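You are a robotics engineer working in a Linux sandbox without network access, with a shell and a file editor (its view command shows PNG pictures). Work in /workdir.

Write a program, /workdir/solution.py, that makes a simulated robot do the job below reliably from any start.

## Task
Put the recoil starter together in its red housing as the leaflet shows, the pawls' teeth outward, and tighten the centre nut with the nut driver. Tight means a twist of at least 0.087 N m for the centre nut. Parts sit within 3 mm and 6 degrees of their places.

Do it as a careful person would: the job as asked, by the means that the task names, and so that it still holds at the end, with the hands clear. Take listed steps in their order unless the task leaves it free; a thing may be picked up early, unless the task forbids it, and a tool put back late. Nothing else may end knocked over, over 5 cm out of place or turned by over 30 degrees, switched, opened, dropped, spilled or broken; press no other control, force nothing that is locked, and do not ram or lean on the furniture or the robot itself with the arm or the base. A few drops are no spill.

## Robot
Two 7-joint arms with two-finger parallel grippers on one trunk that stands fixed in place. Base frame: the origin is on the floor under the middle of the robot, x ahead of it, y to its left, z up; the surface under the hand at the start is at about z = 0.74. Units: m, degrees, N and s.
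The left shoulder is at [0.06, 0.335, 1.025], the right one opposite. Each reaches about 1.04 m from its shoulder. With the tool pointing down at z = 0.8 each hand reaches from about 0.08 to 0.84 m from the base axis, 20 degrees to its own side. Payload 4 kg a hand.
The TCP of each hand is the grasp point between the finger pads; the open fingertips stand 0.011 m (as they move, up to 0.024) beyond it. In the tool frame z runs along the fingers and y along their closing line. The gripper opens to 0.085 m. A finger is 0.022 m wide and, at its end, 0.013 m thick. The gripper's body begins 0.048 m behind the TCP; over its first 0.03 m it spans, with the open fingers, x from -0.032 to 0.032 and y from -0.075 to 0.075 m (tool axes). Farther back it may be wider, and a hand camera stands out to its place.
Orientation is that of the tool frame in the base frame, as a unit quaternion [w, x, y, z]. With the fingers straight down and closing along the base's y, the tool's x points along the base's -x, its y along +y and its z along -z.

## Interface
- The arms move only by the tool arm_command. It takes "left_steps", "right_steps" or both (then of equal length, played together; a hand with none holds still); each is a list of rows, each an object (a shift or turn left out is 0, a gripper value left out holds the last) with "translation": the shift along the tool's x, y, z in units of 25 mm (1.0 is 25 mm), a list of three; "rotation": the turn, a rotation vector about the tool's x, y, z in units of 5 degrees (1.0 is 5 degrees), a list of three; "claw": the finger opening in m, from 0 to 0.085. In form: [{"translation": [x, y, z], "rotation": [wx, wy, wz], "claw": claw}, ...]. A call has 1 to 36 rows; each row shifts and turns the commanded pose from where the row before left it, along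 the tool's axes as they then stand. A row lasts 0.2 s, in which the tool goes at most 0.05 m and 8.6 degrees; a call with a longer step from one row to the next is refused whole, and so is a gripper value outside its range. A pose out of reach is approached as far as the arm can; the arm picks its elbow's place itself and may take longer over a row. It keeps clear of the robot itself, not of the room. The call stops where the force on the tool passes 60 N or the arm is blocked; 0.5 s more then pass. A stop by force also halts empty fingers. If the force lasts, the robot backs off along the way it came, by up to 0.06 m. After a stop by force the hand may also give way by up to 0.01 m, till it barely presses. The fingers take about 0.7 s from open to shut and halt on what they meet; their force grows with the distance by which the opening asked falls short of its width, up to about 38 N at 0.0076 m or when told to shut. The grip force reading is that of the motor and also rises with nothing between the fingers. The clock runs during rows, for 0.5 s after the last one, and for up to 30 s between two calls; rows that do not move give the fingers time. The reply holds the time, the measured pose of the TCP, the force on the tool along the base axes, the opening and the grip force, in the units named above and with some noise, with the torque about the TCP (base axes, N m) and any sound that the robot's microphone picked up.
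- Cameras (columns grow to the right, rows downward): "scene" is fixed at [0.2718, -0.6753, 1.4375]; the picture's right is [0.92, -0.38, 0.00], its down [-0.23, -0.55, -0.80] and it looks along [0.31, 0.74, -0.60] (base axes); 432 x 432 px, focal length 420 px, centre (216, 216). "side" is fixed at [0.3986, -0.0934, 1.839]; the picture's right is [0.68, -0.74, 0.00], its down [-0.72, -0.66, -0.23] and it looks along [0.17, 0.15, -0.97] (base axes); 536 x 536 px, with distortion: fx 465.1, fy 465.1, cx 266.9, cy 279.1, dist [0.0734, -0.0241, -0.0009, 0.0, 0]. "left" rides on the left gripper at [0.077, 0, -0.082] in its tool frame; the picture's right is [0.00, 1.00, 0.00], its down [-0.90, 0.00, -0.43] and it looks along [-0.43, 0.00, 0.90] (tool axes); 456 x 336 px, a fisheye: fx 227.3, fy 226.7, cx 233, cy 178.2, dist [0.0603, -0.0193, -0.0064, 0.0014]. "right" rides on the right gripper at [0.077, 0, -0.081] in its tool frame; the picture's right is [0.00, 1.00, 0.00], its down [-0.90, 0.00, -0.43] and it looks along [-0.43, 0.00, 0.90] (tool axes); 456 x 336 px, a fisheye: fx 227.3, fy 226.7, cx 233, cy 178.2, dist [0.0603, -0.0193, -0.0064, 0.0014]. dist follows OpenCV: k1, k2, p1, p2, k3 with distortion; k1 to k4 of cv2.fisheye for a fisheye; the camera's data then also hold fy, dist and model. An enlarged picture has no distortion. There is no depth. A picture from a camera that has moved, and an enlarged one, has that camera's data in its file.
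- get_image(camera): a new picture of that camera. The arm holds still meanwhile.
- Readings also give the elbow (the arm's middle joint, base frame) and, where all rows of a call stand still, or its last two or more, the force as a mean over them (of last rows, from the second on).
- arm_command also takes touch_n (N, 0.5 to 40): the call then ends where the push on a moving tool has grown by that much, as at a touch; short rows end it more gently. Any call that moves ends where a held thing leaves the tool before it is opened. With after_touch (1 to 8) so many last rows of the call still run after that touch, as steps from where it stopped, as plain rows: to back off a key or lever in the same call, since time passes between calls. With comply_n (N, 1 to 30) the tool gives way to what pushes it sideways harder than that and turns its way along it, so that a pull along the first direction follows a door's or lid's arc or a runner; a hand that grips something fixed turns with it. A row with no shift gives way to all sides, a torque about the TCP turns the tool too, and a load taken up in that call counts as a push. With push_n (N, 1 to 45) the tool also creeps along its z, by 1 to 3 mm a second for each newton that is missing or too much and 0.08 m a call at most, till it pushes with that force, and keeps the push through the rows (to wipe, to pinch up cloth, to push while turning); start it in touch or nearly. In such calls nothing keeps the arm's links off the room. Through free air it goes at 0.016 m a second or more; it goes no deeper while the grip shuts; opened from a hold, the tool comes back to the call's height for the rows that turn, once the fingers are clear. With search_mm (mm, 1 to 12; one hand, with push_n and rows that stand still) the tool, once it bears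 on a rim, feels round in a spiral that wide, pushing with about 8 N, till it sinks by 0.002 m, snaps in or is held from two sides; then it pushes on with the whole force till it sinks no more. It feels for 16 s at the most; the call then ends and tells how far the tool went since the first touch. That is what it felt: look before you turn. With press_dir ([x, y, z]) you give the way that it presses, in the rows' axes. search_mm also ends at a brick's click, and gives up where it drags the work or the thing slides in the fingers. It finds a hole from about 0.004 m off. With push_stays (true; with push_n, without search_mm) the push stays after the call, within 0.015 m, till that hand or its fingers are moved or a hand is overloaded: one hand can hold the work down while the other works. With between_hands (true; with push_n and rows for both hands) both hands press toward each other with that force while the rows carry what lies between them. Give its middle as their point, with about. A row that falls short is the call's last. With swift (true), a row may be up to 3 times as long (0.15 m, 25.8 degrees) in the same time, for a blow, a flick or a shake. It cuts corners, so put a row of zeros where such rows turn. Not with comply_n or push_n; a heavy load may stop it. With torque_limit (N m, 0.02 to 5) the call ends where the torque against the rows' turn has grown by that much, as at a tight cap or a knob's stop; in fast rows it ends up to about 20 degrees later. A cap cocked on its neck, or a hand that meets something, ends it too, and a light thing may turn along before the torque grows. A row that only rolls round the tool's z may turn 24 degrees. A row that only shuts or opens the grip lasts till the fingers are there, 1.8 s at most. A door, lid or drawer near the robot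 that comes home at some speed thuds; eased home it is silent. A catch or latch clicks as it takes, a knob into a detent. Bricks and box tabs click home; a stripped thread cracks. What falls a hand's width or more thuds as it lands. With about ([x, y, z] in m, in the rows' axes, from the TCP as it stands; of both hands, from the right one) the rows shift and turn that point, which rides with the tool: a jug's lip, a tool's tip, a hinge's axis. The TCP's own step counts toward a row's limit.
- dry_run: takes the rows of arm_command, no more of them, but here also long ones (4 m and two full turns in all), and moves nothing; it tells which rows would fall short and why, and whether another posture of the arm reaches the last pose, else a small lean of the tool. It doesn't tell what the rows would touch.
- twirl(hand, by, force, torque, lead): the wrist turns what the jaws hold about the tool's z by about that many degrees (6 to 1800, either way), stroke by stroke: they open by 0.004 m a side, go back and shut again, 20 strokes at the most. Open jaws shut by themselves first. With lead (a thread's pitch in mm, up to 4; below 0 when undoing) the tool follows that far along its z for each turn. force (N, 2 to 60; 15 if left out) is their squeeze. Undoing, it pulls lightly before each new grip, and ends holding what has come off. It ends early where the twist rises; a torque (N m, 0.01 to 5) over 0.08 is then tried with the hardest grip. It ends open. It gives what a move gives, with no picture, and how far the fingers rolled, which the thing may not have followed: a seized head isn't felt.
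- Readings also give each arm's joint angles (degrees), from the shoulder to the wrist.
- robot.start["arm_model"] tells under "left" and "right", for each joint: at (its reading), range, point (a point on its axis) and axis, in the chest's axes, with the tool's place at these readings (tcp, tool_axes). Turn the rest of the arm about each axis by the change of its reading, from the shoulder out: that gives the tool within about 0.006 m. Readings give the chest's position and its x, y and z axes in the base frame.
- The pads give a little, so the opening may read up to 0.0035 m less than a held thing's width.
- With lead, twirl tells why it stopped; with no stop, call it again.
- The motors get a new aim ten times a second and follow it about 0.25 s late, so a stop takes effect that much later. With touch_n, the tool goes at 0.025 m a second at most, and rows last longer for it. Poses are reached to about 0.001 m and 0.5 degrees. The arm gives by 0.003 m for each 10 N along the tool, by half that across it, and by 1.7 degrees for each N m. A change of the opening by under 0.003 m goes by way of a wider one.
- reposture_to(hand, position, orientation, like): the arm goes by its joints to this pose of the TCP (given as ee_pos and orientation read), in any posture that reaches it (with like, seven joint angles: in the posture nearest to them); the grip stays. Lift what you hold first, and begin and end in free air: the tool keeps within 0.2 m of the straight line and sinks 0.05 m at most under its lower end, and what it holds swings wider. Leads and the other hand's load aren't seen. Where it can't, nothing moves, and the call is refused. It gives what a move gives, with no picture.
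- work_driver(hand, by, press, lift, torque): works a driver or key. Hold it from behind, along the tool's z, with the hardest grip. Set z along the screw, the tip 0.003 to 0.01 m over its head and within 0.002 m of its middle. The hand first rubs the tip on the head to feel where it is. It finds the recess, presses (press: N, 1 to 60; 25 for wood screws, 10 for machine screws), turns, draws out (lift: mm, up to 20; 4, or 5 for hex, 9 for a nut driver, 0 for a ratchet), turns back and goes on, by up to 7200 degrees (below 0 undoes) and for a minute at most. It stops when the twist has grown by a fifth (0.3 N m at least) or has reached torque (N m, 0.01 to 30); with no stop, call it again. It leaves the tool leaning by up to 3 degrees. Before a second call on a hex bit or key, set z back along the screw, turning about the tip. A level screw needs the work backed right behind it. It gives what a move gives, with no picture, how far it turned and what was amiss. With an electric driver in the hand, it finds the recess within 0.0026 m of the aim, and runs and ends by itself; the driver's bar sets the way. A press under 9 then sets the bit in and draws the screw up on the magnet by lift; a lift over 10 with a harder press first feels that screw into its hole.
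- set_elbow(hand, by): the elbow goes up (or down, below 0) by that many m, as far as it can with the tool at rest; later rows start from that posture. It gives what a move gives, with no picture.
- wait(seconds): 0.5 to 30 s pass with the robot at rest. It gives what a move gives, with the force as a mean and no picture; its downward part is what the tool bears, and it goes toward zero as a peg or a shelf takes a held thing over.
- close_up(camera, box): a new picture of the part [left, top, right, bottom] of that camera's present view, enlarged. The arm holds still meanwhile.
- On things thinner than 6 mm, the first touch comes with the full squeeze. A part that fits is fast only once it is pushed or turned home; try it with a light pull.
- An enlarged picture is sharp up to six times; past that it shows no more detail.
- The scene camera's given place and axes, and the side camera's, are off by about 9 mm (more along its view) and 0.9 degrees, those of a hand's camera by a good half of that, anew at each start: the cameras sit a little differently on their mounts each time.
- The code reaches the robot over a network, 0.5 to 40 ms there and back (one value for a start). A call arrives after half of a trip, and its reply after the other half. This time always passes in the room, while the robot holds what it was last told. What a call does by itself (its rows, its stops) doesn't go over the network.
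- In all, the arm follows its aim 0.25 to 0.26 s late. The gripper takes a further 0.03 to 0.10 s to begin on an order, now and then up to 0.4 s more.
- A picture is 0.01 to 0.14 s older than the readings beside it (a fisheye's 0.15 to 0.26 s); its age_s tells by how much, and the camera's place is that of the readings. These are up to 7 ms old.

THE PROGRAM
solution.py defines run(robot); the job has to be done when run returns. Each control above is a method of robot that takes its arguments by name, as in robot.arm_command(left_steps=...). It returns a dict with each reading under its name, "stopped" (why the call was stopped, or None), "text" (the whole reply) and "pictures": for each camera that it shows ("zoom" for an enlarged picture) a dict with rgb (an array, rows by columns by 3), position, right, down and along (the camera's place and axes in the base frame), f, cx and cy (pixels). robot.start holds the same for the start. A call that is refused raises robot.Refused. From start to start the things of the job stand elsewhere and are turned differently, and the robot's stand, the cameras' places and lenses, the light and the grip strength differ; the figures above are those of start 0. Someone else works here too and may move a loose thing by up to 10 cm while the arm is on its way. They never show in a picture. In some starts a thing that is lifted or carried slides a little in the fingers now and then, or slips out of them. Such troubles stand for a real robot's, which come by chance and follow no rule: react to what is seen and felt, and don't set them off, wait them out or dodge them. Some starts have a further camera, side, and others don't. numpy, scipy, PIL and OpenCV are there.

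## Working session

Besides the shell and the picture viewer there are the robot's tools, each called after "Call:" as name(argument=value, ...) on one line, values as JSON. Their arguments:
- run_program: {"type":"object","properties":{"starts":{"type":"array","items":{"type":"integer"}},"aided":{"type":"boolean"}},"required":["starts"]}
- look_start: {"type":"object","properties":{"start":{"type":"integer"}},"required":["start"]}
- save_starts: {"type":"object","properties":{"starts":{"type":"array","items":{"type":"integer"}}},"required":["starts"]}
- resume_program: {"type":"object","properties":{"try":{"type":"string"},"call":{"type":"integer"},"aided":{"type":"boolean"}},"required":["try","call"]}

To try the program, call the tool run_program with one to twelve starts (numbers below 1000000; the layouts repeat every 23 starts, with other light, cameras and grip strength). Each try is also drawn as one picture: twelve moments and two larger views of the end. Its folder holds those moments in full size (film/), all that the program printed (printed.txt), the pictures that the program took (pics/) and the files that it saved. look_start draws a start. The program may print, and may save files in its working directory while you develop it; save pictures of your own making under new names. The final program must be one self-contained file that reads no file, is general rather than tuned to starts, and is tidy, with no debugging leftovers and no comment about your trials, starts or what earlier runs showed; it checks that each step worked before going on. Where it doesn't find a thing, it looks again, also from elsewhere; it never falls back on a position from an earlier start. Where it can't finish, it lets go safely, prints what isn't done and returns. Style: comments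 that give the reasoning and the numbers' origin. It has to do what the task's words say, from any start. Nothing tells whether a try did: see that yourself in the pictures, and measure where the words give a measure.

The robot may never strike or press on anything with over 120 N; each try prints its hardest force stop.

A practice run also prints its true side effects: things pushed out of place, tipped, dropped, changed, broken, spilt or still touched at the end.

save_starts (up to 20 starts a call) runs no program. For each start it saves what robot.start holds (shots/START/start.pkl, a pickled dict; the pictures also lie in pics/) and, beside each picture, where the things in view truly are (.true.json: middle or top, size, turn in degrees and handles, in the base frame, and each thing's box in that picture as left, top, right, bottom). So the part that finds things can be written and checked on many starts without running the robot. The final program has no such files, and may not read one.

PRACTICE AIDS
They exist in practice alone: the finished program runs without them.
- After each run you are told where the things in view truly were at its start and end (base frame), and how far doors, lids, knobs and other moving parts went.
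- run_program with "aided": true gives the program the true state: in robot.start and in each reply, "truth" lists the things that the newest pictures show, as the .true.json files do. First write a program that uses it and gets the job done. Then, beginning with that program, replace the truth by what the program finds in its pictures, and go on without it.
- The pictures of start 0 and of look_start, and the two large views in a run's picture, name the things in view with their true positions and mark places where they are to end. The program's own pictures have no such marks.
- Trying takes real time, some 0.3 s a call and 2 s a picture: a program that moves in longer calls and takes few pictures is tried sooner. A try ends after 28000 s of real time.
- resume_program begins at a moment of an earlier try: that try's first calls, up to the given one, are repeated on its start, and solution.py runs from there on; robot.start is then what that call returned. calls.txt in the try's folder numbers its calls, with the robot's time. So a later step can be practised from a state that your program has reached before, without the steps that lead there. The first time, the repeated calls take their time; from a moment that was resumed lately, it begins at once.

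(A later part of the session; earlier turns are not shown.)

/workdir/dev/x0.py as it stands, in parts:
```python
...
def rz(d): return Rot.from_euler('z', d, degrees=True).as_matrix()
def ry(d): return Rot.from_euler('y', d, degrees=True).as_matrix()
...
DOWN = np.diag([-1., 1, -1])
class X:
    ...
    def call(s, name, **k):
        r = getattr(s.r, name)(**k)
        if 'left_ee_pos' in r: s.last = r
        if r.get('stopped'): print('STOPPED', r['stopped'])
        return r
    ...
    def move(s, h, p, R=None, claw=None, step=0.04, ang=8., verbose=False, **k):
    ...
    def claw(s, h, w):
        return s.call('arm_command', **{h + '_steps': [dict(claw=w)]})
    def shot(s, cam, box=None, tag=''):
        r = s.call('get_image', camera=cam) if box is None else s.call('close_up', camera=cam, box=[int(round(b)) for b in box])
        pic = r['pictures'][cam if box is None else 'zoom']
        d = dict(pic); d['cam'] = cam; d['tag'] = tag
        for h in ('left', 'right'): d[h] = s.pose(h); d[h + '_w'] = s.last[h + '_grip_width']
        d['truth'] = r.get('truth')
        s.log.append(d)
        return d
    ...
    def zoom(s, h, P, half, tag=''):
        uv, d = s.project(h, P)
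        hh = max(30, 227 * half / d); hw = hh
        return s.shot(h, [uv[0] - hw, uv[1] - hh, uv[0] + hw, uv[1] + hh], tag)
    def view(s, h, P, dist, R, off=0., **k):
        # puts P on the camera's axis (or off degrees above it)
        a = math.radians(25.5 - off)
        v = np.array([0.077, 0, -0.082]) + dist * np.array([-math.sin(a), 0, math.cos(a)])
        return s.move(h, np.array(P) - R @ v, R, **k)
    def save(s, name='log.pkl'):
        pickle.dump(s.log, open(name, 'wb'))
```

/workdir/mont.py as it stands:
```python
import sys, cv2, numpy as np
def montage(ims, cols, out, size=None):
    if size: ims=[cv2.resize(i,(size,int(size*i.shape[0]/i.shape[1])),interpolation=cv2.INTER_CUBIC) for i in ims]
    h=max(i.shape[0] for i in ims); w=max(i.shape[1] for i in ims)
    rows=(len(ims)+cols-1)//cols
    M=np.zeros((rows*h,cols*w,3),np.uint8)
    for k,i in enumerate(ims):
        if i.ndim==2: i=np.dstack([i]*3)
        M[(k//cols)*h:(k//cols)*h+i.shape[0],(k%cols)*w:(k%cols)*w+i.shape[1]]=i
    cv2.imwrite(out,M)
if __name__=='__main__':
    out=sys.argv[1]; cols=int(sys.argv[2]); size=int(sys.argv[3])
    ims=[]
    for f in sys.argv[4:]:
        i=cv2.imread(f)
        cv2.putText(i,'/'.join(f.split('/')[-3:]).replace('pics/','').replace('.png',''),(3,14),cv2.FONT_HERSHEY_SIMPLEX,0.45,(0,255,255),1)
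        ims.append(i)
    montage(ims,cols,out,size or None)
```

Call:
run_program(starts=[0], aided=true)

```text
start 0: the program ran to its end; ended at 128 s after 116 calls; force stops 0; side effects: none; picture: runs/004_start0/film.png
truly, at the start (base frame, m): spring cassette middle [0.786, 0.215, 0.746], turned -82.0 degrees; blue thrust washer middle [0.606, -0.195, 0.766], turned -96.0 degrees; rope reel middle [0.55, 0.326, 0.755], turned 129.0 degrees; orange pawl middle [0.548, -0.09, 0.747], turned -138.0 degrees; orange pawl middle [0.467, -0.045, 0.759], turned 25.0 degrees; friction spring middle [0.722, -0.149, 0.746], turned -138.0 degrees; guide plate middle [0.745, -0.275, 0.746], turned -115.0 degrees; steel washer middle [0.599, -0.255, 0.765], turned -96.0 degrees; starter parts holder middle [0.55, -0.25, 0.752], turned -96.0 degrees
truly, at the end (base frame, m): spring cassette middle [0.786, 0.215, 0.746], turned -82.0 degrees; blue thrust washer middle [0.606, -0.195, 0.766], turned -96.0 degrees; rope reel middle [0.55, 0.326, 0.755], turned 129.0 degrees; orange pawl middle [0.548, -0.09, 0.747], turned -138.0 degrees; orange pawl middle [0.467, -0.045, 0.759], turned 25.0 degrees; friction spring middle [0.722, -0.149, 0.746], turned -138.0 degrees; guide plate middle [0.745, -0.275, 0.746], turned -115.0 degrees; steel washer middle [0.599, -0.255, 0.765], turned -96.0 degrees; starter parts holder middle [0.55, -0.25, 0.752], turned -96.0 degrees; nut driver middle [0.726, 0.018, 0.755], turned -102.0 degrees
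.5   0.86] deg [ 0.   -0.07  0.  ] F [0.6, -0.3, -0.2] q [5.0, 53.4, -30.9, 77.8, 55.2, 40.5, 120.8] []
right t 85.3 err mm [-14.2  -10.75  -1.36] deg [-0.84 -1.37 22.76] F [0.4, 0.2, -0.2] q [27.1, 82.1, -16.3, 2.1, 37.5, 96.2, 87.1] []
right t 86.5 err mm [ 16.86 -11.    -9.99] deg [-16.94 -27.78 -48.54] F [-0.9, -0.1, 0.3] q [23.8, 80.8, -20.6, 2.3, 32.5, 97.4, 106.4] []
right t 89.0 err mm [ 1.58 -2.5   0.36] deg [-0.11 -0.07 -0.02] F [-0.1, -1.1, 0.1] q [17.3, 46.3, -18.1, 87.2, 47.7, 33.8, 115.2] []
right t 92.0 err mm [-8.4  -4.85 -1.06] deg [-0.46 -0.63 11.4 ] F [-0.8, 0.0, -0.4] q [32.5, 80.9, -3.5, 2.9, 23.2, 102.7, 71.7] []
left t 98.4 err mm [-1.47 -0.6  -1.05] deg [0.23 0.11 0.  ] F [0.7, 1.1, -0.5] q [5.9, 46.2, -48.6, 77.9, 34.9, 71.5, 123.2] []
left t 101.5 err mm [1.4  1.73 2.55] deg [-0.32 -0.16  0.16] F [-0.7, 0.4, 0.9] q [18.9, 44.9, -25.9, 67.9, 18.9, 70.9, 45.7] []
left t 104.5 err mm [-0.33 -0.7  -2.15] deg [-0.11  0.    0.  ] F [0.6, 0.4, 0.5] q [25.9, 44.2, -3.8, 65.5, 2.7, 70.3, -29.5] []
left t 107.5 err mm [0.8  0.95 2.17] deg [0.17 0.02 0.08] F [0.8, -0.8, -0.4] q [-13.0, 43.1, -44.6, 87.4, 7.1, 49.7, 65.4] []
left t 109.5 err mm [-0.1  -0.83 -1.34] deg [ 0.    0.04 -0.16] F [0.3, -0.2, 0.2] q [41.6, 66.7, -16.4, 29.4, 31.5, 103.9, 41.8] []
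left t 111.8 err mm [-107.22  -26.8     8.7 ] deg [ 18.41 -18.56  44.95] F [0.1, -0.5, 0.3] q [32.4, 77.3, -24.3, 1.4, 29.8, 109.7, 101.2] []
left t 114.1 err mm [0.02 0.2  1.04] deg [ 0.14 -0.07 -0.09] F [0.1, -0.6, -0.2] q [23.2, 48.4, -19.3, 77.7, 44.4, 41.9, 116.2] []
left t 116.0 err mm [-0.21 -0.17 -1.38] deg [-0.12 -0.01 -0.24] F [-0.9, 0.5, -0.7] q [33.8, 63.7, -12.4, 39.0, 31.7, 75.8, 93.8] []
left t 118.2 err mm [ -72.92 -127.8    -3.2 ] deg [  7.29 -21.36  21.33] F [-0.8, -0.1, -0.7] q [21.0, 78.3, -20.9, 2.1, 24.7, 100.2, 136.7] []
left t 120.5 err mm [-0.08 -1.1   2.24] deg [-0.02 -0.07  0.11] F [-0.7, -0.7, -0.2] q [2.2, 46.5, -17.7, 83.3, 36.0, 31.2, 140.3] []
left t 122.3 err mm [ 0.19  0.33 -1.18] deg [ 0.39  0.17 -0.04] F [-1.1, -1.0, 0.4] q [17.7, 56.7, -5.8, 55.5, 26.0, 60.5, 108.2] []
left t 124.3 err mm [ 0.58 -0.9  -0.3 ] deg [-0.13 -0.42 -0.09] F [-0.3, 0.1, 0.6] q [-11.1, 54.4, -26.5, 61.2, 18.2, 88.1, 167.5] []
left t 126.5 err mm [0.32 0.2  0.84] deg [0.   0.04 0.  ] F [-0.4, 0.2, -0.8] q [-1.8, 21.7, -3.0, 131.8, 40.3, 2.2, 139.4] []
left t 128.3 err mm [-1.01 -0.67 -0.08] deg [-0.36  0.12  0.11] F [1.1, 0.8, 0.0] q [25.4, 27.0, 12.3, 116.1, 22.9, 27.7, 105.5] []
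```

```bash
cd /workdir; R=runs/004_start0; head -64 $R/printed.txt | cut -c1-150 | sed 's/F \[.*\] q/q/' ; python3 - <<'EOF'
import pickle, cv2
from mont import montage
L=pickle.load(open('runs/004_start0/log.pkl','rb'))
def im(i):
    a=L[i]['rgb'][...,::-1].copy(); cv2.putText(a,f"{i} {L[i]['tag']}",(3,14),0,0.5,(0,255,255),1); return a
montage([im(i) for i in range(len(L)) if L[i]['tag'] in('post','pawl','blue','steel','plate')][1:],4,'v/a.png')
montage([im(i) for i in range(len(L)) if L[i]['tag'] in('spring','nut','socket','driver','cassette','reel')],5,'v/b.png',380)
EOF
```

```text
zero [0.4509, 0.3989, 1.0499]
zero [0.4509, 0.3988, 1.05]
zero [0.4509, 0.3988, 1.05]
zero [0.451, 0.3988, 1.0499]
0.0005 [0.4511, 0.3997, 1.05]
0.0005 [0.4502, 0.4002, 1.0502]
0.0005 [0.4502, 0.4002, 1.0503]
0.0005 [0.4495, 0.4018, 1.0503]
0.0005 [0.4501, 0.4025, 1.05]
0.0005 [0.4501, 0.4024, 1.05]
-0.0005 [0.4501, 0.4023, 1.05]
-0.0005 [0.4502, 0.4024, 1.0501]
-0.0005 [0.4507, 0.4013, 1.0502]
-0.0005 [0.4507, 0.4011, 1.05]
-0.0005 [0.4493, 0.4008, 1.0502]
-0.0005 [0.4503, 0.4006, 1.0502]
-0.0005 [0.4503, 0.4002, 1.0504]
-0.0005 [0.45, 0.3992, 1.0501]
-0.0005 [0.4499, 0.3993, 1.0502]
-0.0005 [0.4502, 0.398, 1.0502]
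-0.0005 [0.4502, 0.398, 1.0501]
-0.0005 [0.4501, 0.3972, 1.0502]
0.0005 [0.4503, 0.3983, 1.0502]
0.0005 [0.4503, 0.3982, 1.0501]
0.0005 [0.4507, 0.399, 1.0503]
0.0005 [0.4497, 0.3992, 1.0499]
0.0005 [0.4502, 0.4005, 1.0502]
0.0005 [0.4502, 0.4004, 1.0501]
right t 25.0 err mm [-2.17  0.1   1.05] deg [-0.11  0.11  0.  ] q [19.6, 54.3, -50.6, 61.3, 39.6, 80.3, 116.9] []
right t 28.2 err mm [ 1.7   1.27 -1.35] deg [ 0.08  0.08 -0.  ] q [29.5, 56.3, -31.6, 46.7, 25.9, 82.2, 37.8] []
right t 31.3 err mm [ 0.87 -0.4   1.05] deg [ 0.11 -0.11 -0.23] q [31.0, 54.2, -15.2, 46.0, 12.4, 80.8, -42.3] []
right t 34.3 err mm [ 0.7  -1.15  0.57] deg [-0.27 -0.15  0.3 ] q [-2.1, 49.9, -51.8, 79.5, 21.1, 50.9, 46.5] []
right t 36.7 err mm [ -2.7  -25.47   4.56] deg [10.7   0.02  0.08] q [46.7, 76.5, -26.8, 2.0, 37.0, 112.0, 45.4] []
right t 41.4 err mm [ 0.16 -0.8   0.81] deg [ 0.09 -0.08 -0.13] q [6.6, 67.4, -47.3, 47.0, 30.9, 94.2, 140.9] []
right t 43.4 err mm [ 1.08 -0.8  -0.04] deg [-0.11  0.18 -0.02] q [22.4, 34.6, -21.3, 115.1, 69.2, 29.0, 80.3] []
right t 45.2 err mm [-0.24  1.66 -0.36] deg [ 0.46 -0.3  -0.15] q [-14.7, 45.3, -55.0, 112.2, 66.5, 32.8, 139.4] []
right t 47.5 err mm [ 0.56  0.5  -0.79] deg [0.13 0.28 0.09] q [1.0, 70.8, -47.8, 32.7, 35.9, 104.6, 154.6] []
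right t 49.7 err mm [-1.22  0.2   0.66] deg [-0.4   0.04 -0.32] q [-5.7, 35.8, -37.5, 114.1, 72.9, 31.8, 94.8] []
right t 52.7 err mm [ 0.6  -0.45  0.24] deg [-0.11 -0.04  0.25] q [17.1, 54.5, -23.1, 63.0, 36.1, 79.7, 46.0] []
right t 55.9 err mm [ 0.66 -0.3  -0.19] deg [ 0.43  0.17 -0.19] q [-7.0, 68.5, -49.7, 40.9, 37.3, 101.7, 156.4] []
right t 58.2 err mm [0.58 0.8  1.06] deg [-0.5  -0.29  0.12] q [-20.0, 36.9, -45.9, 118.4, 80.4, 32.0, 95.6] []
right t 61.4 err mm [-0.9  -1.15 -0.76] deg [ 0.13  0.15 -0.11] q [7.3, 52.2, -30.6, 71.9, 42.2, 76.7, 44.4] []
right t 64.5 err mm [-50.94  18.1    2.61] deg [ -8.71  -9.02 -24.07] q [5.9, 80.2, -46.0, 3.0, 46.0, 109.1, 146.7] []
right t 66.8 err mm [-1.12 -1.    1.66] deg [ 0.05 -0.18 -0.22] q [-20.6, 52.6, -47.2, 91.5, 70.6, 39.9, 120.6] []
right t 69.8 err mm [ 2.2   0.65 -1.36] deg [ 0.21  0.2  -0.28] q [12.7, 75.5, -28.0, 18.4, 45.5, 95.6, 69.1] []
right t 71.6 err mm [ -1.74 -51.4   -4.89] deg [-19.08 -19.45 -53.  ] q [13.6, 80.6, -33.6, 2.0, 41.1, 103.1, 111.3] []
right t 74.4 err mm [-0.52 -0.6   0.46] deg [-0.02 -0.07  0.11] q [0.1, 49.0, -35.2, 90.1, 63.9, 38.2, 111.2] []
right t 77.7 err mm [-3.3  -2.15 -1.66] deg [-0.3  -0.24  3.75] q [26.3, 81.6, -20.0, 2.5, 39.1, 103.4, 69.7] []
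right t 79.4 err mm [-65.64  13.6   -3.79] deg [-24.58 -27.3  -68.76] q [23.8, 81.3, -21.2, 1.4, 35.3, 102.2, 86.3] []
right t 82.4 err mm [-0.32 -0.5   0.86] deg [ 0.   -0.07  0.  ] q [5.0, 53.4, -30.9, 77.8, 55.2, 40.5, 120.8] []
right t 85.3 err mm [-14.2  -10.75  -1.36] deg [-0.84 -1.37 22.76] q [27.1, 82.1, -16.3, 2.1, 37.5, 96.2, 87.1] []
right t 86.5 err mm [ 16.86 -11.    -9.99] deg [-16.94 -27.78 -48.54] q [23.8, 80.8, -20.6, 2.3, 32.5, 97.4, 106.4] []
right t 89.0 err mm [ 1.58 -2.5   0.36] deg [-0.11 -0.07 -0.02] q [17.3, 46.3, -18.1, 87.2, 47.7, 33.8, 115.2] []
right t 92.0 err mm [-8.4  -4.85 -1.06] deg [-0.46 -0.63 11.4 ] q [32.5, 80.9, -3.5, 2.9, 23.2, 102.7, 71.7] []
left t 98.4 err mm [-1.47 -0.6  -1.05] deg [0.23 0.11 0.  ] q [5.9, 46.2, -48.6, 77.9, 34.9, 71.5, 123.2] []
left t 101.5 err mm [1.4  1.73 2.55] deg [-0.32 -0.16  0.16] q [18.9, 44.9, -25.9, 67.9, 18.9, 70.9, 45.7] []
left t 104.5 err mm [-0.33 -0.7  -2.15] deg [-0.11  0.    0.  ] q [25.9, 44.2, -3.8, 65.5, 2.7, 70.3, -29.5] []
left t 107.5 err mm [0.8  0.95 2.17] deg [0.17 0.02 0.08] q [-13.0, 43.1, -44.6, 87.4, 7.1, 49.7, 65.4] []
left t 109.5 err mm [-0.1  -0.83 -1.34] deg [ 0.    0.04 -0.16] q [41.6, 66.7, -16.4, 29.4, 31.5, 103.9, 41.8] []
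left t 111.8 err mm [-107.22  -26.8     8.7 ] deg [ 18.41 -18.56  44.95] q [32.4, 77.3, -24.3, 1.4, 29.8, 109.7, 101.2] []
left t 114.1 err mm [0.02 0.2  1.04] deg [ 0.14 -0.07 -0.09] q [23.2, 48.4, -19.3, 77.7, 44.4, 41.9, 116.2] []
left t 116.0 err mm [-0.21 -0.17 -1.38] deg [-0.12 -0.01 -0.24] q [33.8, 63.7, -12.4, 39.0, 31.7, 75.8, 93.8] []
left t 118.2 err mm [ -72.92 -127.8    -3.2 ] deg [  7.29 -21.36  21.33] q [21.0, 78.3, -20.9, 2.1, 24.7, 100.2, 136.7] []
left t 120.5 err mm [-0.08 -1.1   2.24] deg [-0.02 -0.07  0.11] q [2.2, 46.5, -17.7, 83.3, 36.0, 31.2, 140.3] []
```

View /workdir/v/a.png

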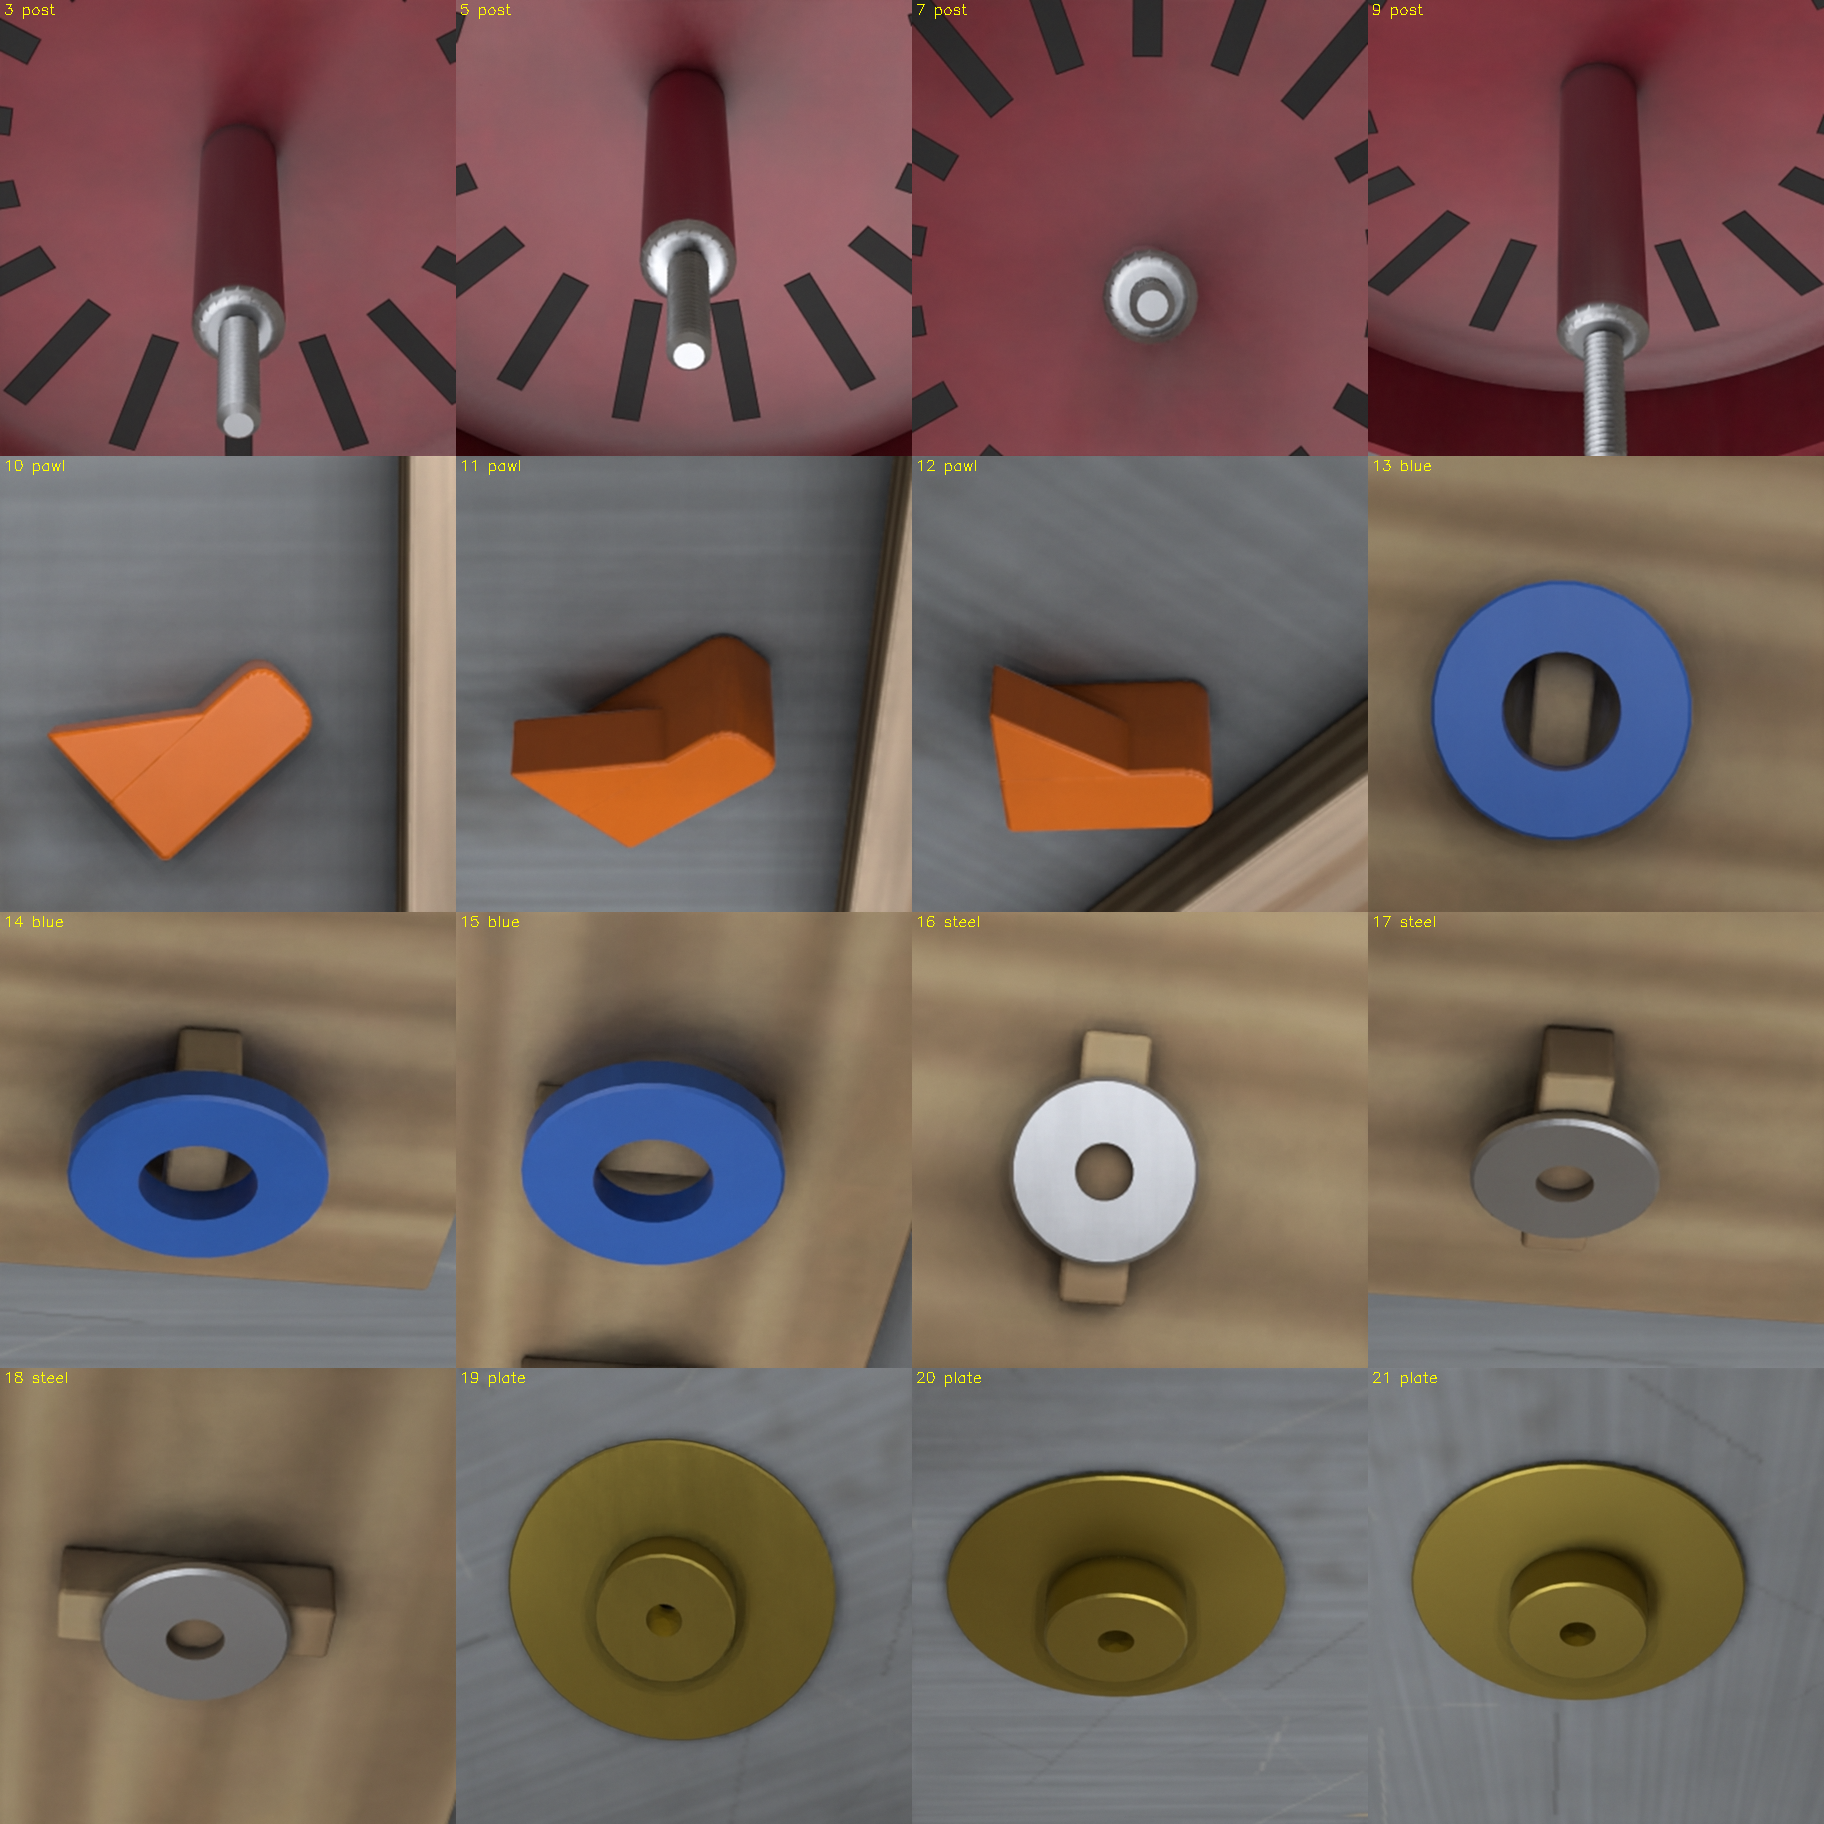

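View /workdir/v/b.png

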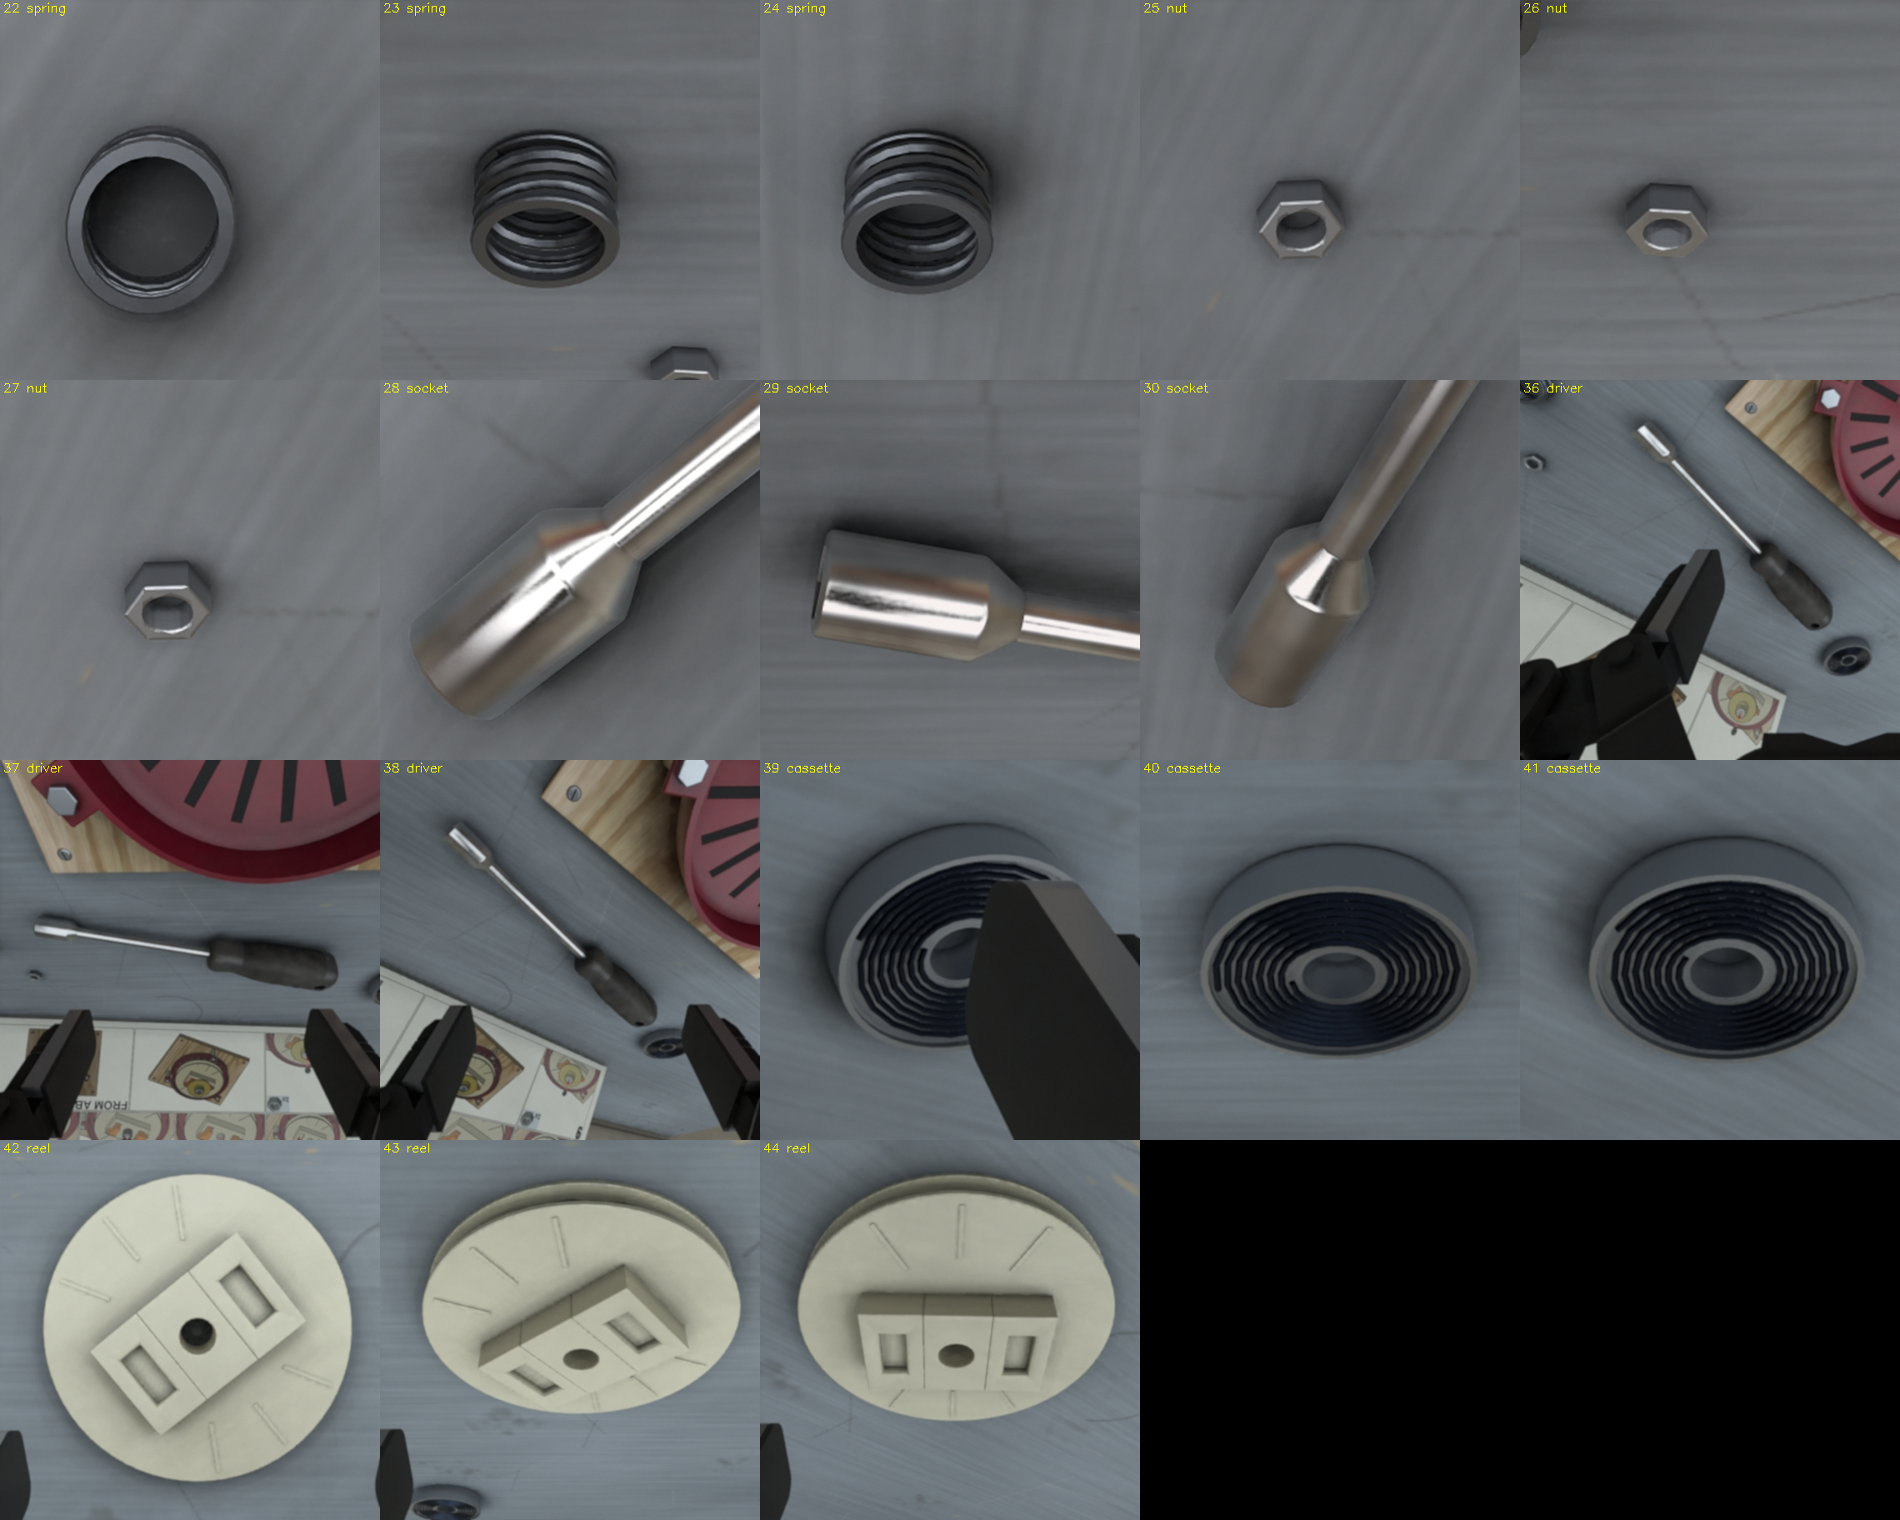

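```bash
cd /workdir; cat > dev/cal0.py <<'EOF'
import pickle, cv2, numpy as np, sys
from scipy.spatial.transform import Rotation as Rot
from scipy.optimize import least_squares
def camR(d):
    A=np.array([d['right'],d['down'],d['along']]).T
    u,_,v=np.linalg.svd(A); return u@v
def pose(d,c):
    A=camR(d); return np.array(d['position'])+A@c[:3], A@Rot.from_rotvec(c[3:6]).as_matrix()
def proj(d,c,P):
    o,A=pose(d,c); v=(np.asarray(P)-o)@A
    return np.stack([d['cx']+d['f']*v[...,0]/v[...,2], d['cy']+d['f']*v[...,1]/v[...,2]],-1)
def back(d,c,uv,z):
    o,A=pose(d,c); uv=np.asarray(uv,float)
    r=np.stack([(uv[...,0]-d['cx'])/d['f'],(uv[...,1]-d['cy'])/d['f'],np.ones(uv.shape[:-1])],-1)@A.T
    return o+r*((z-o[2])/r[...,2])[...,None]
def slots(d):
    im=d['rgb'].astype(np.float32)
    red=cv2.GaussianBlur(im[...,0]-im[...,1],(0,0),0.7)
    m=(red<0.5*np.percentile(red,90)).astype(np.uint8)
    n,lab,st,ce=cv2.connectedComponentsWithStats(m,connectivity=4)
    out=[]
    for i in range(1,n):
        if 50<st[i,4]<900:
            ys,xs=np.nonzero(lab==i)
            if im[ys,xs].mean()>90: continue
            P=back(d,np.zeros(6),np.c_[xs,ys],0.756)[:,:2]
            w=np.sqrt(np.linalg.eigvalsh(np.cov(P.T))*12)
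            if 0.002<w[0]<0.0055 and 0.022<w[1]<0.030: out.append((ce[i],w))
    return out
if __name__=='__main__':
  L=pickle.load(open('runs/004_start0/log.pkl','rb'))
  res={}
  for h in ('right','left'):
    V=[d for d in L if d['tag']=='housing' and d['cam']==h]
    S=[slots(d) for d in V]
    print([len(s) for s in S], np.mean([w for s in S for _,w in s],0))
    obs=[]
    for d,s in zip(V,S):
        uv=np.array([c for c,_ in s]); P=back(d,np.zeros(6),uv,0.756)[:,:2]
        sol=np.linalg.lstsq(np.c_[2*P,np.ones(len(P))],(P**2).sum(1),rcond=None)[0]; c=sol[:2]
        a=np.degrees(np.arctan2(*(P-c).T[::-1]))
        print(c, np.sqrt(sol[2]+c@c), np.degrees(np.angle(np.exp(1j*np.radians(a*20)).mean()))/20)
        obs.append((d,uv,np.round(a/18)*18))
        p,R=d[h]; print('  mount',np.round(R.T@(d['position']-p),4))
    def f(x):
        r=[]
        for d,uv,a in obs:
            a=np.radians(a)+x[9]
            P=x[6:9]+x[10]*np.c_[np.cos(a),np.sin(a),0*a]
            r.append((proj(d,x[:6],P)-uv).ravel())
        return np.concatenate(r)
    s=least_squares(f,np.r_[np.zeros(6),0.55,0.055,0.756,0,0.055],x_scale=1e-3)
    print(h,np.round(s.x*1000,2),'rms',np.sqrt(np.mean(s.fun**2)))
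    k=0
    for d,uv,a in obs:
        r=s.fun[k:k+2*len(uv)].reshape(-1,2); k+=2*len(uv); print('  ',r.mean(0).round(2),r.std(0).round(2))
    res[h]=s.x
  pickle.dump(res,open('dev/cal0.pkl','wb'))
EOF
python3 dev/cal0.py
```

```text
Traceback (most recent call last):
  File "/workdir/dev/cal0.py", line 35, in <module>
    S=[slots(d) for d in V]
       ~~~~~^^^
  File "/workdir/dev/cal0.py", line 26, in slots
    P=back(d,np.zeros(6),np.c_[xs,ys],0.756)[:,:2]
      ~~~~^^^^^^^^^^^^^^^^^^^^^^^^^^^^^^^^^^
  File "/workdir/dev/cal0.py", line 13, in back
    o,A=pose(d,c); uv=np.asarray(uv,float)
        ~~~~^^^^^
  File "/workdir/dev/cal0.py", line 8, in pose
    A=camR(d); return np.array(d['position'])+A@c[:3], A@Rot.from_rotvec(c[3:6]).as_matrix()
  File "/workdir/dev/cal0.py", line 5, in camR
    A=np.array([d['right'],d['down'],d['along']]).T
      ~~~~~~~~^^^^^^^^^^^^^^^^^^^^^^^^^^^^^^^^^^^
ValueError: setting an array element with a sequence. The requested array has an inhomogeneous shape after 1 dimensions. The detected shape was (3,) + inhomogeneous part.
```

```bash
cd /workdir; sed -i "s/A=np.array(\[d\['right'\],d\['down'\],d\['along'\]\]).T/A=np.array([np.cross(d['down'],d['along']),d['down'],d['along']]).T/" dev/cal0.py; python3 dev/cal0.py
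```

```text
[7, 8, 6, 15, 8] [0.00536221 0.0280976 ]
[0.56111478 0.0462788 ] 0.05784443236210944 2.8346803584532756
  mount [ 0.077  -0.0003 -0.0814]
[0.55145828 0.0453709 ] 0.05756438495064472 -1.5187337486607624
  mount [ 0.0764  0.0002 -0.0815]
[0.55311469 0.05341074] 0.0573497878038274 8.474444993600267
  mount [ 0.0772  0.0004 -0.0814]
[0.55130862 0.04567614] 0.05701463942053003 8.769678209593435
  mount [ 0.0766 -0.0001 -0.0817]
[0.55077141 0.04582441] 0.05789675845484888 -3.975511909090341
  mount [ 0.0767  0.     -0.0813]
right [   4.22  -21.41   41.36  -77.39   -7.49 -152.79  556.66   49.99  751.55
  154.71   48.62] rms 6.122642921791967
   [-1.89  0.33] [6.16 3.86]
   [-0.95 -3.85] [3.93 5.03]
   [0.3  2.48] [10.42  0.85]
   [0.79 0.4 ] [5.63 7.83]
   [0.89 1.  ] [3.85 5.23]
[13, 14, 10, 16, 15] [0.00526016 0.02751312]
[0.55671061 0.05418319] 0.05688656948335774 7.368071111715244
  mount [ 0.0765  0.0001 -0.0812]
[0.55109872 0.05037396] 0.05695702320460121 7.283409547822023
  mount [ 0.0773 -0.0002 -0.081 ]
[0.55504593 0.04582837] 0.056929509159317056 -6.263638629357528
  mount [ 0.0773  0.0001 -0.0815]
[0.55240017 0.0503782 ] 0.05667203070093496 8.029309953161105
  mount [ 0.0773 -0.0001 -0.0813]
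[0.55215763 0.05232648] 0.05690840727296071 8.933622256376399
  mount [ 0.077  -0.0005 -0.0814]
left [ -6.9   -4.8   39.32 -25.19  16.77 -37.41 555.28  51.71 759.95  44.48
  47.64] rms 6.331693613943956
   [1.   0.91] [7.98 4.93]
   [-1.39 -0.19] [4.61 7.83]
   [-0.8   1.62] [8.78 4.15]
   [ 0.04 -0.65] [4.16 8.47]
   [ 0.92 -0.9 ] [4.53 4.91]
```

```bash
cd /workdir; sed -i "s/0.002<w\[0\]<0.0055 and 0.022<w\[1\]<0.030/0.003<w[0]<0.007 and 0.025<w[1]<0.031/; s/np.round(a\/18)\*18/np.round((a-9)\/18)*18+9/" dev/cal0.py; python3 dev/cal0.py
```

```text
[16, 17, 17, 18, 17] [0.00551096 0.02832195]
[0.56139603 0.04628074] 0.058024154483553435 -0.10282426615445961
  mount [ 0.077  -0.0003 -0.0814]
[0.55142116 0.04533904] 0.05758263207259586 -8.187223582984652
  mount [ 0.0764  0.0002 -0.0815]
[0.55260968 0.05343179] 0.05768961796879784 0.8125684579362998
  mount [ 0.0772  0.0004 -0.0814]
[0.55131377 0.04569014] 0.056981654032951225 -5.007288436634357
  mount [ 0.0766 -0.0001 -0.0817]
[0.55085608 0.04566681] 0.05792192370208809 -8.07889205542747
  mount [ 0.0767  0.     -0.0813]
right [ 5.4700e+00  4.8100e+00 -5.7700e+01  2.9750e+01  7.0000e-02 -2.4870e+01
  5.5690e+02  4.8970e+01  7.5307e+02  3.1490e+01  6.9770e+01] rms 6.198673822723932
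   [-1.46 -1.69] [5.35 7.56]
   [ 0.89 -0.4 ] [7.06 3.72]
   [-1.52  1.63] [5.44 7.54]
   [1.34 0.22] [7.66 4.43]
   [0.66 0.15] [6.83 3.3 ]
[16, 17, 15, 18, 14] [0.00532486 0.02772528]
[0.55669062 0.0541194 ] 0.05683873593433508 0.39503483588193655
  mount [ 0.0765  0.0001 -0.0812]
[0.55108583 0.05035463] 0.05694576138559165 -8.492802228959373
  mount [ 0.0773 -0.0002 -0.081 ]
[0.55488238 0.04593143] 0.05701356001146803 -4.326265627455866
  mount [ 0.0773  0.0001 -0.0815]
[0.55239552 0.05038143] 0.05667321901304264 -5.84746913948309
  mount [ 0.0773 -0.0001 -0.0813]
[0.55214306 0.05175641] 0.05715128633747119 -8.039399988443813
  mount [ 0.077  -0.0005 -0.0814]
left [-3.8400e+00 -1.9000e-01  4.3080e+01  2.3700e+00  3.4600e+00  3.4600e+00
  5.5434e+02  5.0430e+01  7.5868e+02 -2.1500e+00  4.6720e+01] rms 5.959273634256911
   [-1.46  1.01] [4.62 7.34]
   [-0.9   0.31] [7.24 4.58]
   [-0.88 -1.65] [4.5  6.81]
   [2.02 0.07] [7.78 4.51]
   [1.07 0.04] [5.42 3.33]
```

```bash
cd /workdir; sed -i "s/np.radians(a\*20)).mean()))\/20/np.radians(a*18)).mean()))\/18/; s/np.round((a-9)\/18)\*18+9/np.round(a\/20)*20/" dev/cal0.py; python3 dev/cal0.py | grep -v mount
```

```text
[16, 17, 17, 18, 17] [0.00551096 0.02832195]
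[0.56139603 0.04628074] 0.058024154483553435 9.991861451115085
[0.55142116 0.04533904] 0.05758263207259586 -9.886994861503794
[0.55260968 0.05343179] 0.05768961796879784 9.582500057448975
[0.55131377 0.04569014] 0.056981654032951225 -9.69222377615316
[0.55085608 0.04566681] 0.05792192370208809 9.953546688892251
right [  38.05    5.65  113.35   28.65 -236.54  186.48  551.23   51.54  755.35
 -225.33   33.4 ] rms 9.235992667088325
   [-0.91 -0.65] [12.74  4.64]
   [2.4  1.12] [6.84 9.16]
   [-0.91  0.61] [ 8.48 12.25]
   [ 1.65 -0.79] [9.29 9.14]
   [-2.11  0.2 ] [8.51 7.61]
[16, 17, 15, 18, 14] [0.00532486 0.02772528]
[0.55669062 0.0541194 ] 0.05683873593433508 -9.66200307066807
[0.55108583 0.05035463] 0.05694576138559165 -9.66962107436386
[0.55488238 0.04593143] 0.05701356001146803 -9.79861567226202
[0.55239552 0.05038143] 0.05667321901304264 -9.669450580472832
[0.55214306 0.05175641] 0.05715128633747119 -9.457272480063079
left [  -9.75  -11.87   18.44  -48.46   22.44   11.16  554.8    51.34  756.75
 -146.93   52.98] rms 5.953820210975045
   [-2.65  2.1 ] [8.72 7.85]
   [-0.68  1.26] [6.42 3.36]
   [-1.47 -2.69] [1.88 7.37]
   [ 1.55 -0.26] [6.46 4.02]
   [ 3.16 -0.7 ] [0.6  2.79]
```

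```bash
cd /workdir; sed -i "s/np.round(a\/20)\*20/np.round((a-10)\/20)*20+10/" dev/cal0.py; python3 dev/cal0.py | grep -v mount | grep -v '^\[0'
```

```text
[16, 17, 17, 18, 17] [0.00551096 0.02832195]
right [  4.12  -1.01 -21.85  11.88   1.83   2.29 556.63  49.42 754.65  -2.45
  62.19] rms 1.145111202326697
   [-1.36 -1.67] [0.45 0.39]
   [ 0.68 -0.45] [0.36 0.42]
   [-1.36  1.33] [0.63 0.52]
   [0.81 0.25] [0.48 0.57]
   [1.16 0.41] [0.45 0.31]
[16, 17, 15, 18, 14] [0.00532486 0.02772528]
left [-4.9600e+00  3.6000e-01  3.7420e+01  2.7700e+00  7.1200e+00 -1.1630e+01
  5.5520e+02  5.0730e+01  7.5872e+02  1.8410e+01  4.8170e+01] rms 0.594530256617861
   [-0.29  0.37] [0.42 0.29]
   [-0.83 -0.04] [0.26 0.31]
   [-0.33 -0.31] [0.25 0.23]
   [ 0.93 -0.01] [0.27 0.32]
   [ 0.5  -0.04] [0.39 0.6 ]
```

```bash
cd /workdir; sed -i "s/for h in ('left', 'right'): d\[h\] = s.pose(h); d/for h in ('left', 'right'): d[h + '_pose'] = s.pose(h); d/" dev/x0.py; cat dev/x0.py > solution.py; cat >> solution.py <<'EOF'
def run(robot):
    x = X(robot)
    x.move('left', [0.45, 0.40, 1.05], DOWN)
    H = [0.555, 0.05, 0.756]
    def tilt(yaw, t): return rz(yaw) @ ry(t) @ DOWN
    for yaw, t, d in ((0, 0, 0.25), (0, 10, 0.32), (-45, 0, 0.22), (-90, 0, 0.30), (-90, 20, 0.22), (-135, 0, 0.25), (-180, 0, 0.22), (-180, 0, 0.33), (-90, 0, 0.22), (0, 0, 0.22)):
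        r = x.view('right', H, d, tilt(yaw, t))
        a = x.zoom('right', H, 0.08, 'h0')
        r2 = x.call('wait', seconds=0.5)
        b = x.zoom('right', H, 0.08, 'h1')
        r3 = x.call('wait', seconds=1.5)
        c = x.zoom('right', H, 0.08, 'h2')
        print(r['right_ee_pos'], r2['right_ee_pos'], r3['right_ee_pos'], a['position'], b['position'], c['position'])
    x.move('right', [0.55, -0.2, 0.95], DOWN)
    x.move('right', [0.55, -0.45, 0.90], DOWN)
    for w in (0.085, 0.07, 0.058, 0.045, 0.034, 0.022, 0.01, 0.0):
        x.move('right', [0.55, -0.45, 0.775], DOWN, claw=w)
        x.claw('right', w)
        r = x.move('right', [0.55, -0.45, 0.745], DOWN, step=0.002, touch_n=3)
        r2 = x.call('wait', seconds=0.5)
        print(w, r['right_grip_width'], r['right_ee_pos'], r['right_contact_force'], r2['right_ee_pos'], r2['right_mean force'], r['right_finger_force'])
        if w in (0.085, 0.022, 0.0): x.shot('right', [233 - 110, 116, 233 + 110, 336], 'fingers')
    print(r['text'])
    x.move('right', [0.55, -0.45, 0.85], DOWN)
    x.save()
EOF
```

```text
(no output)
```

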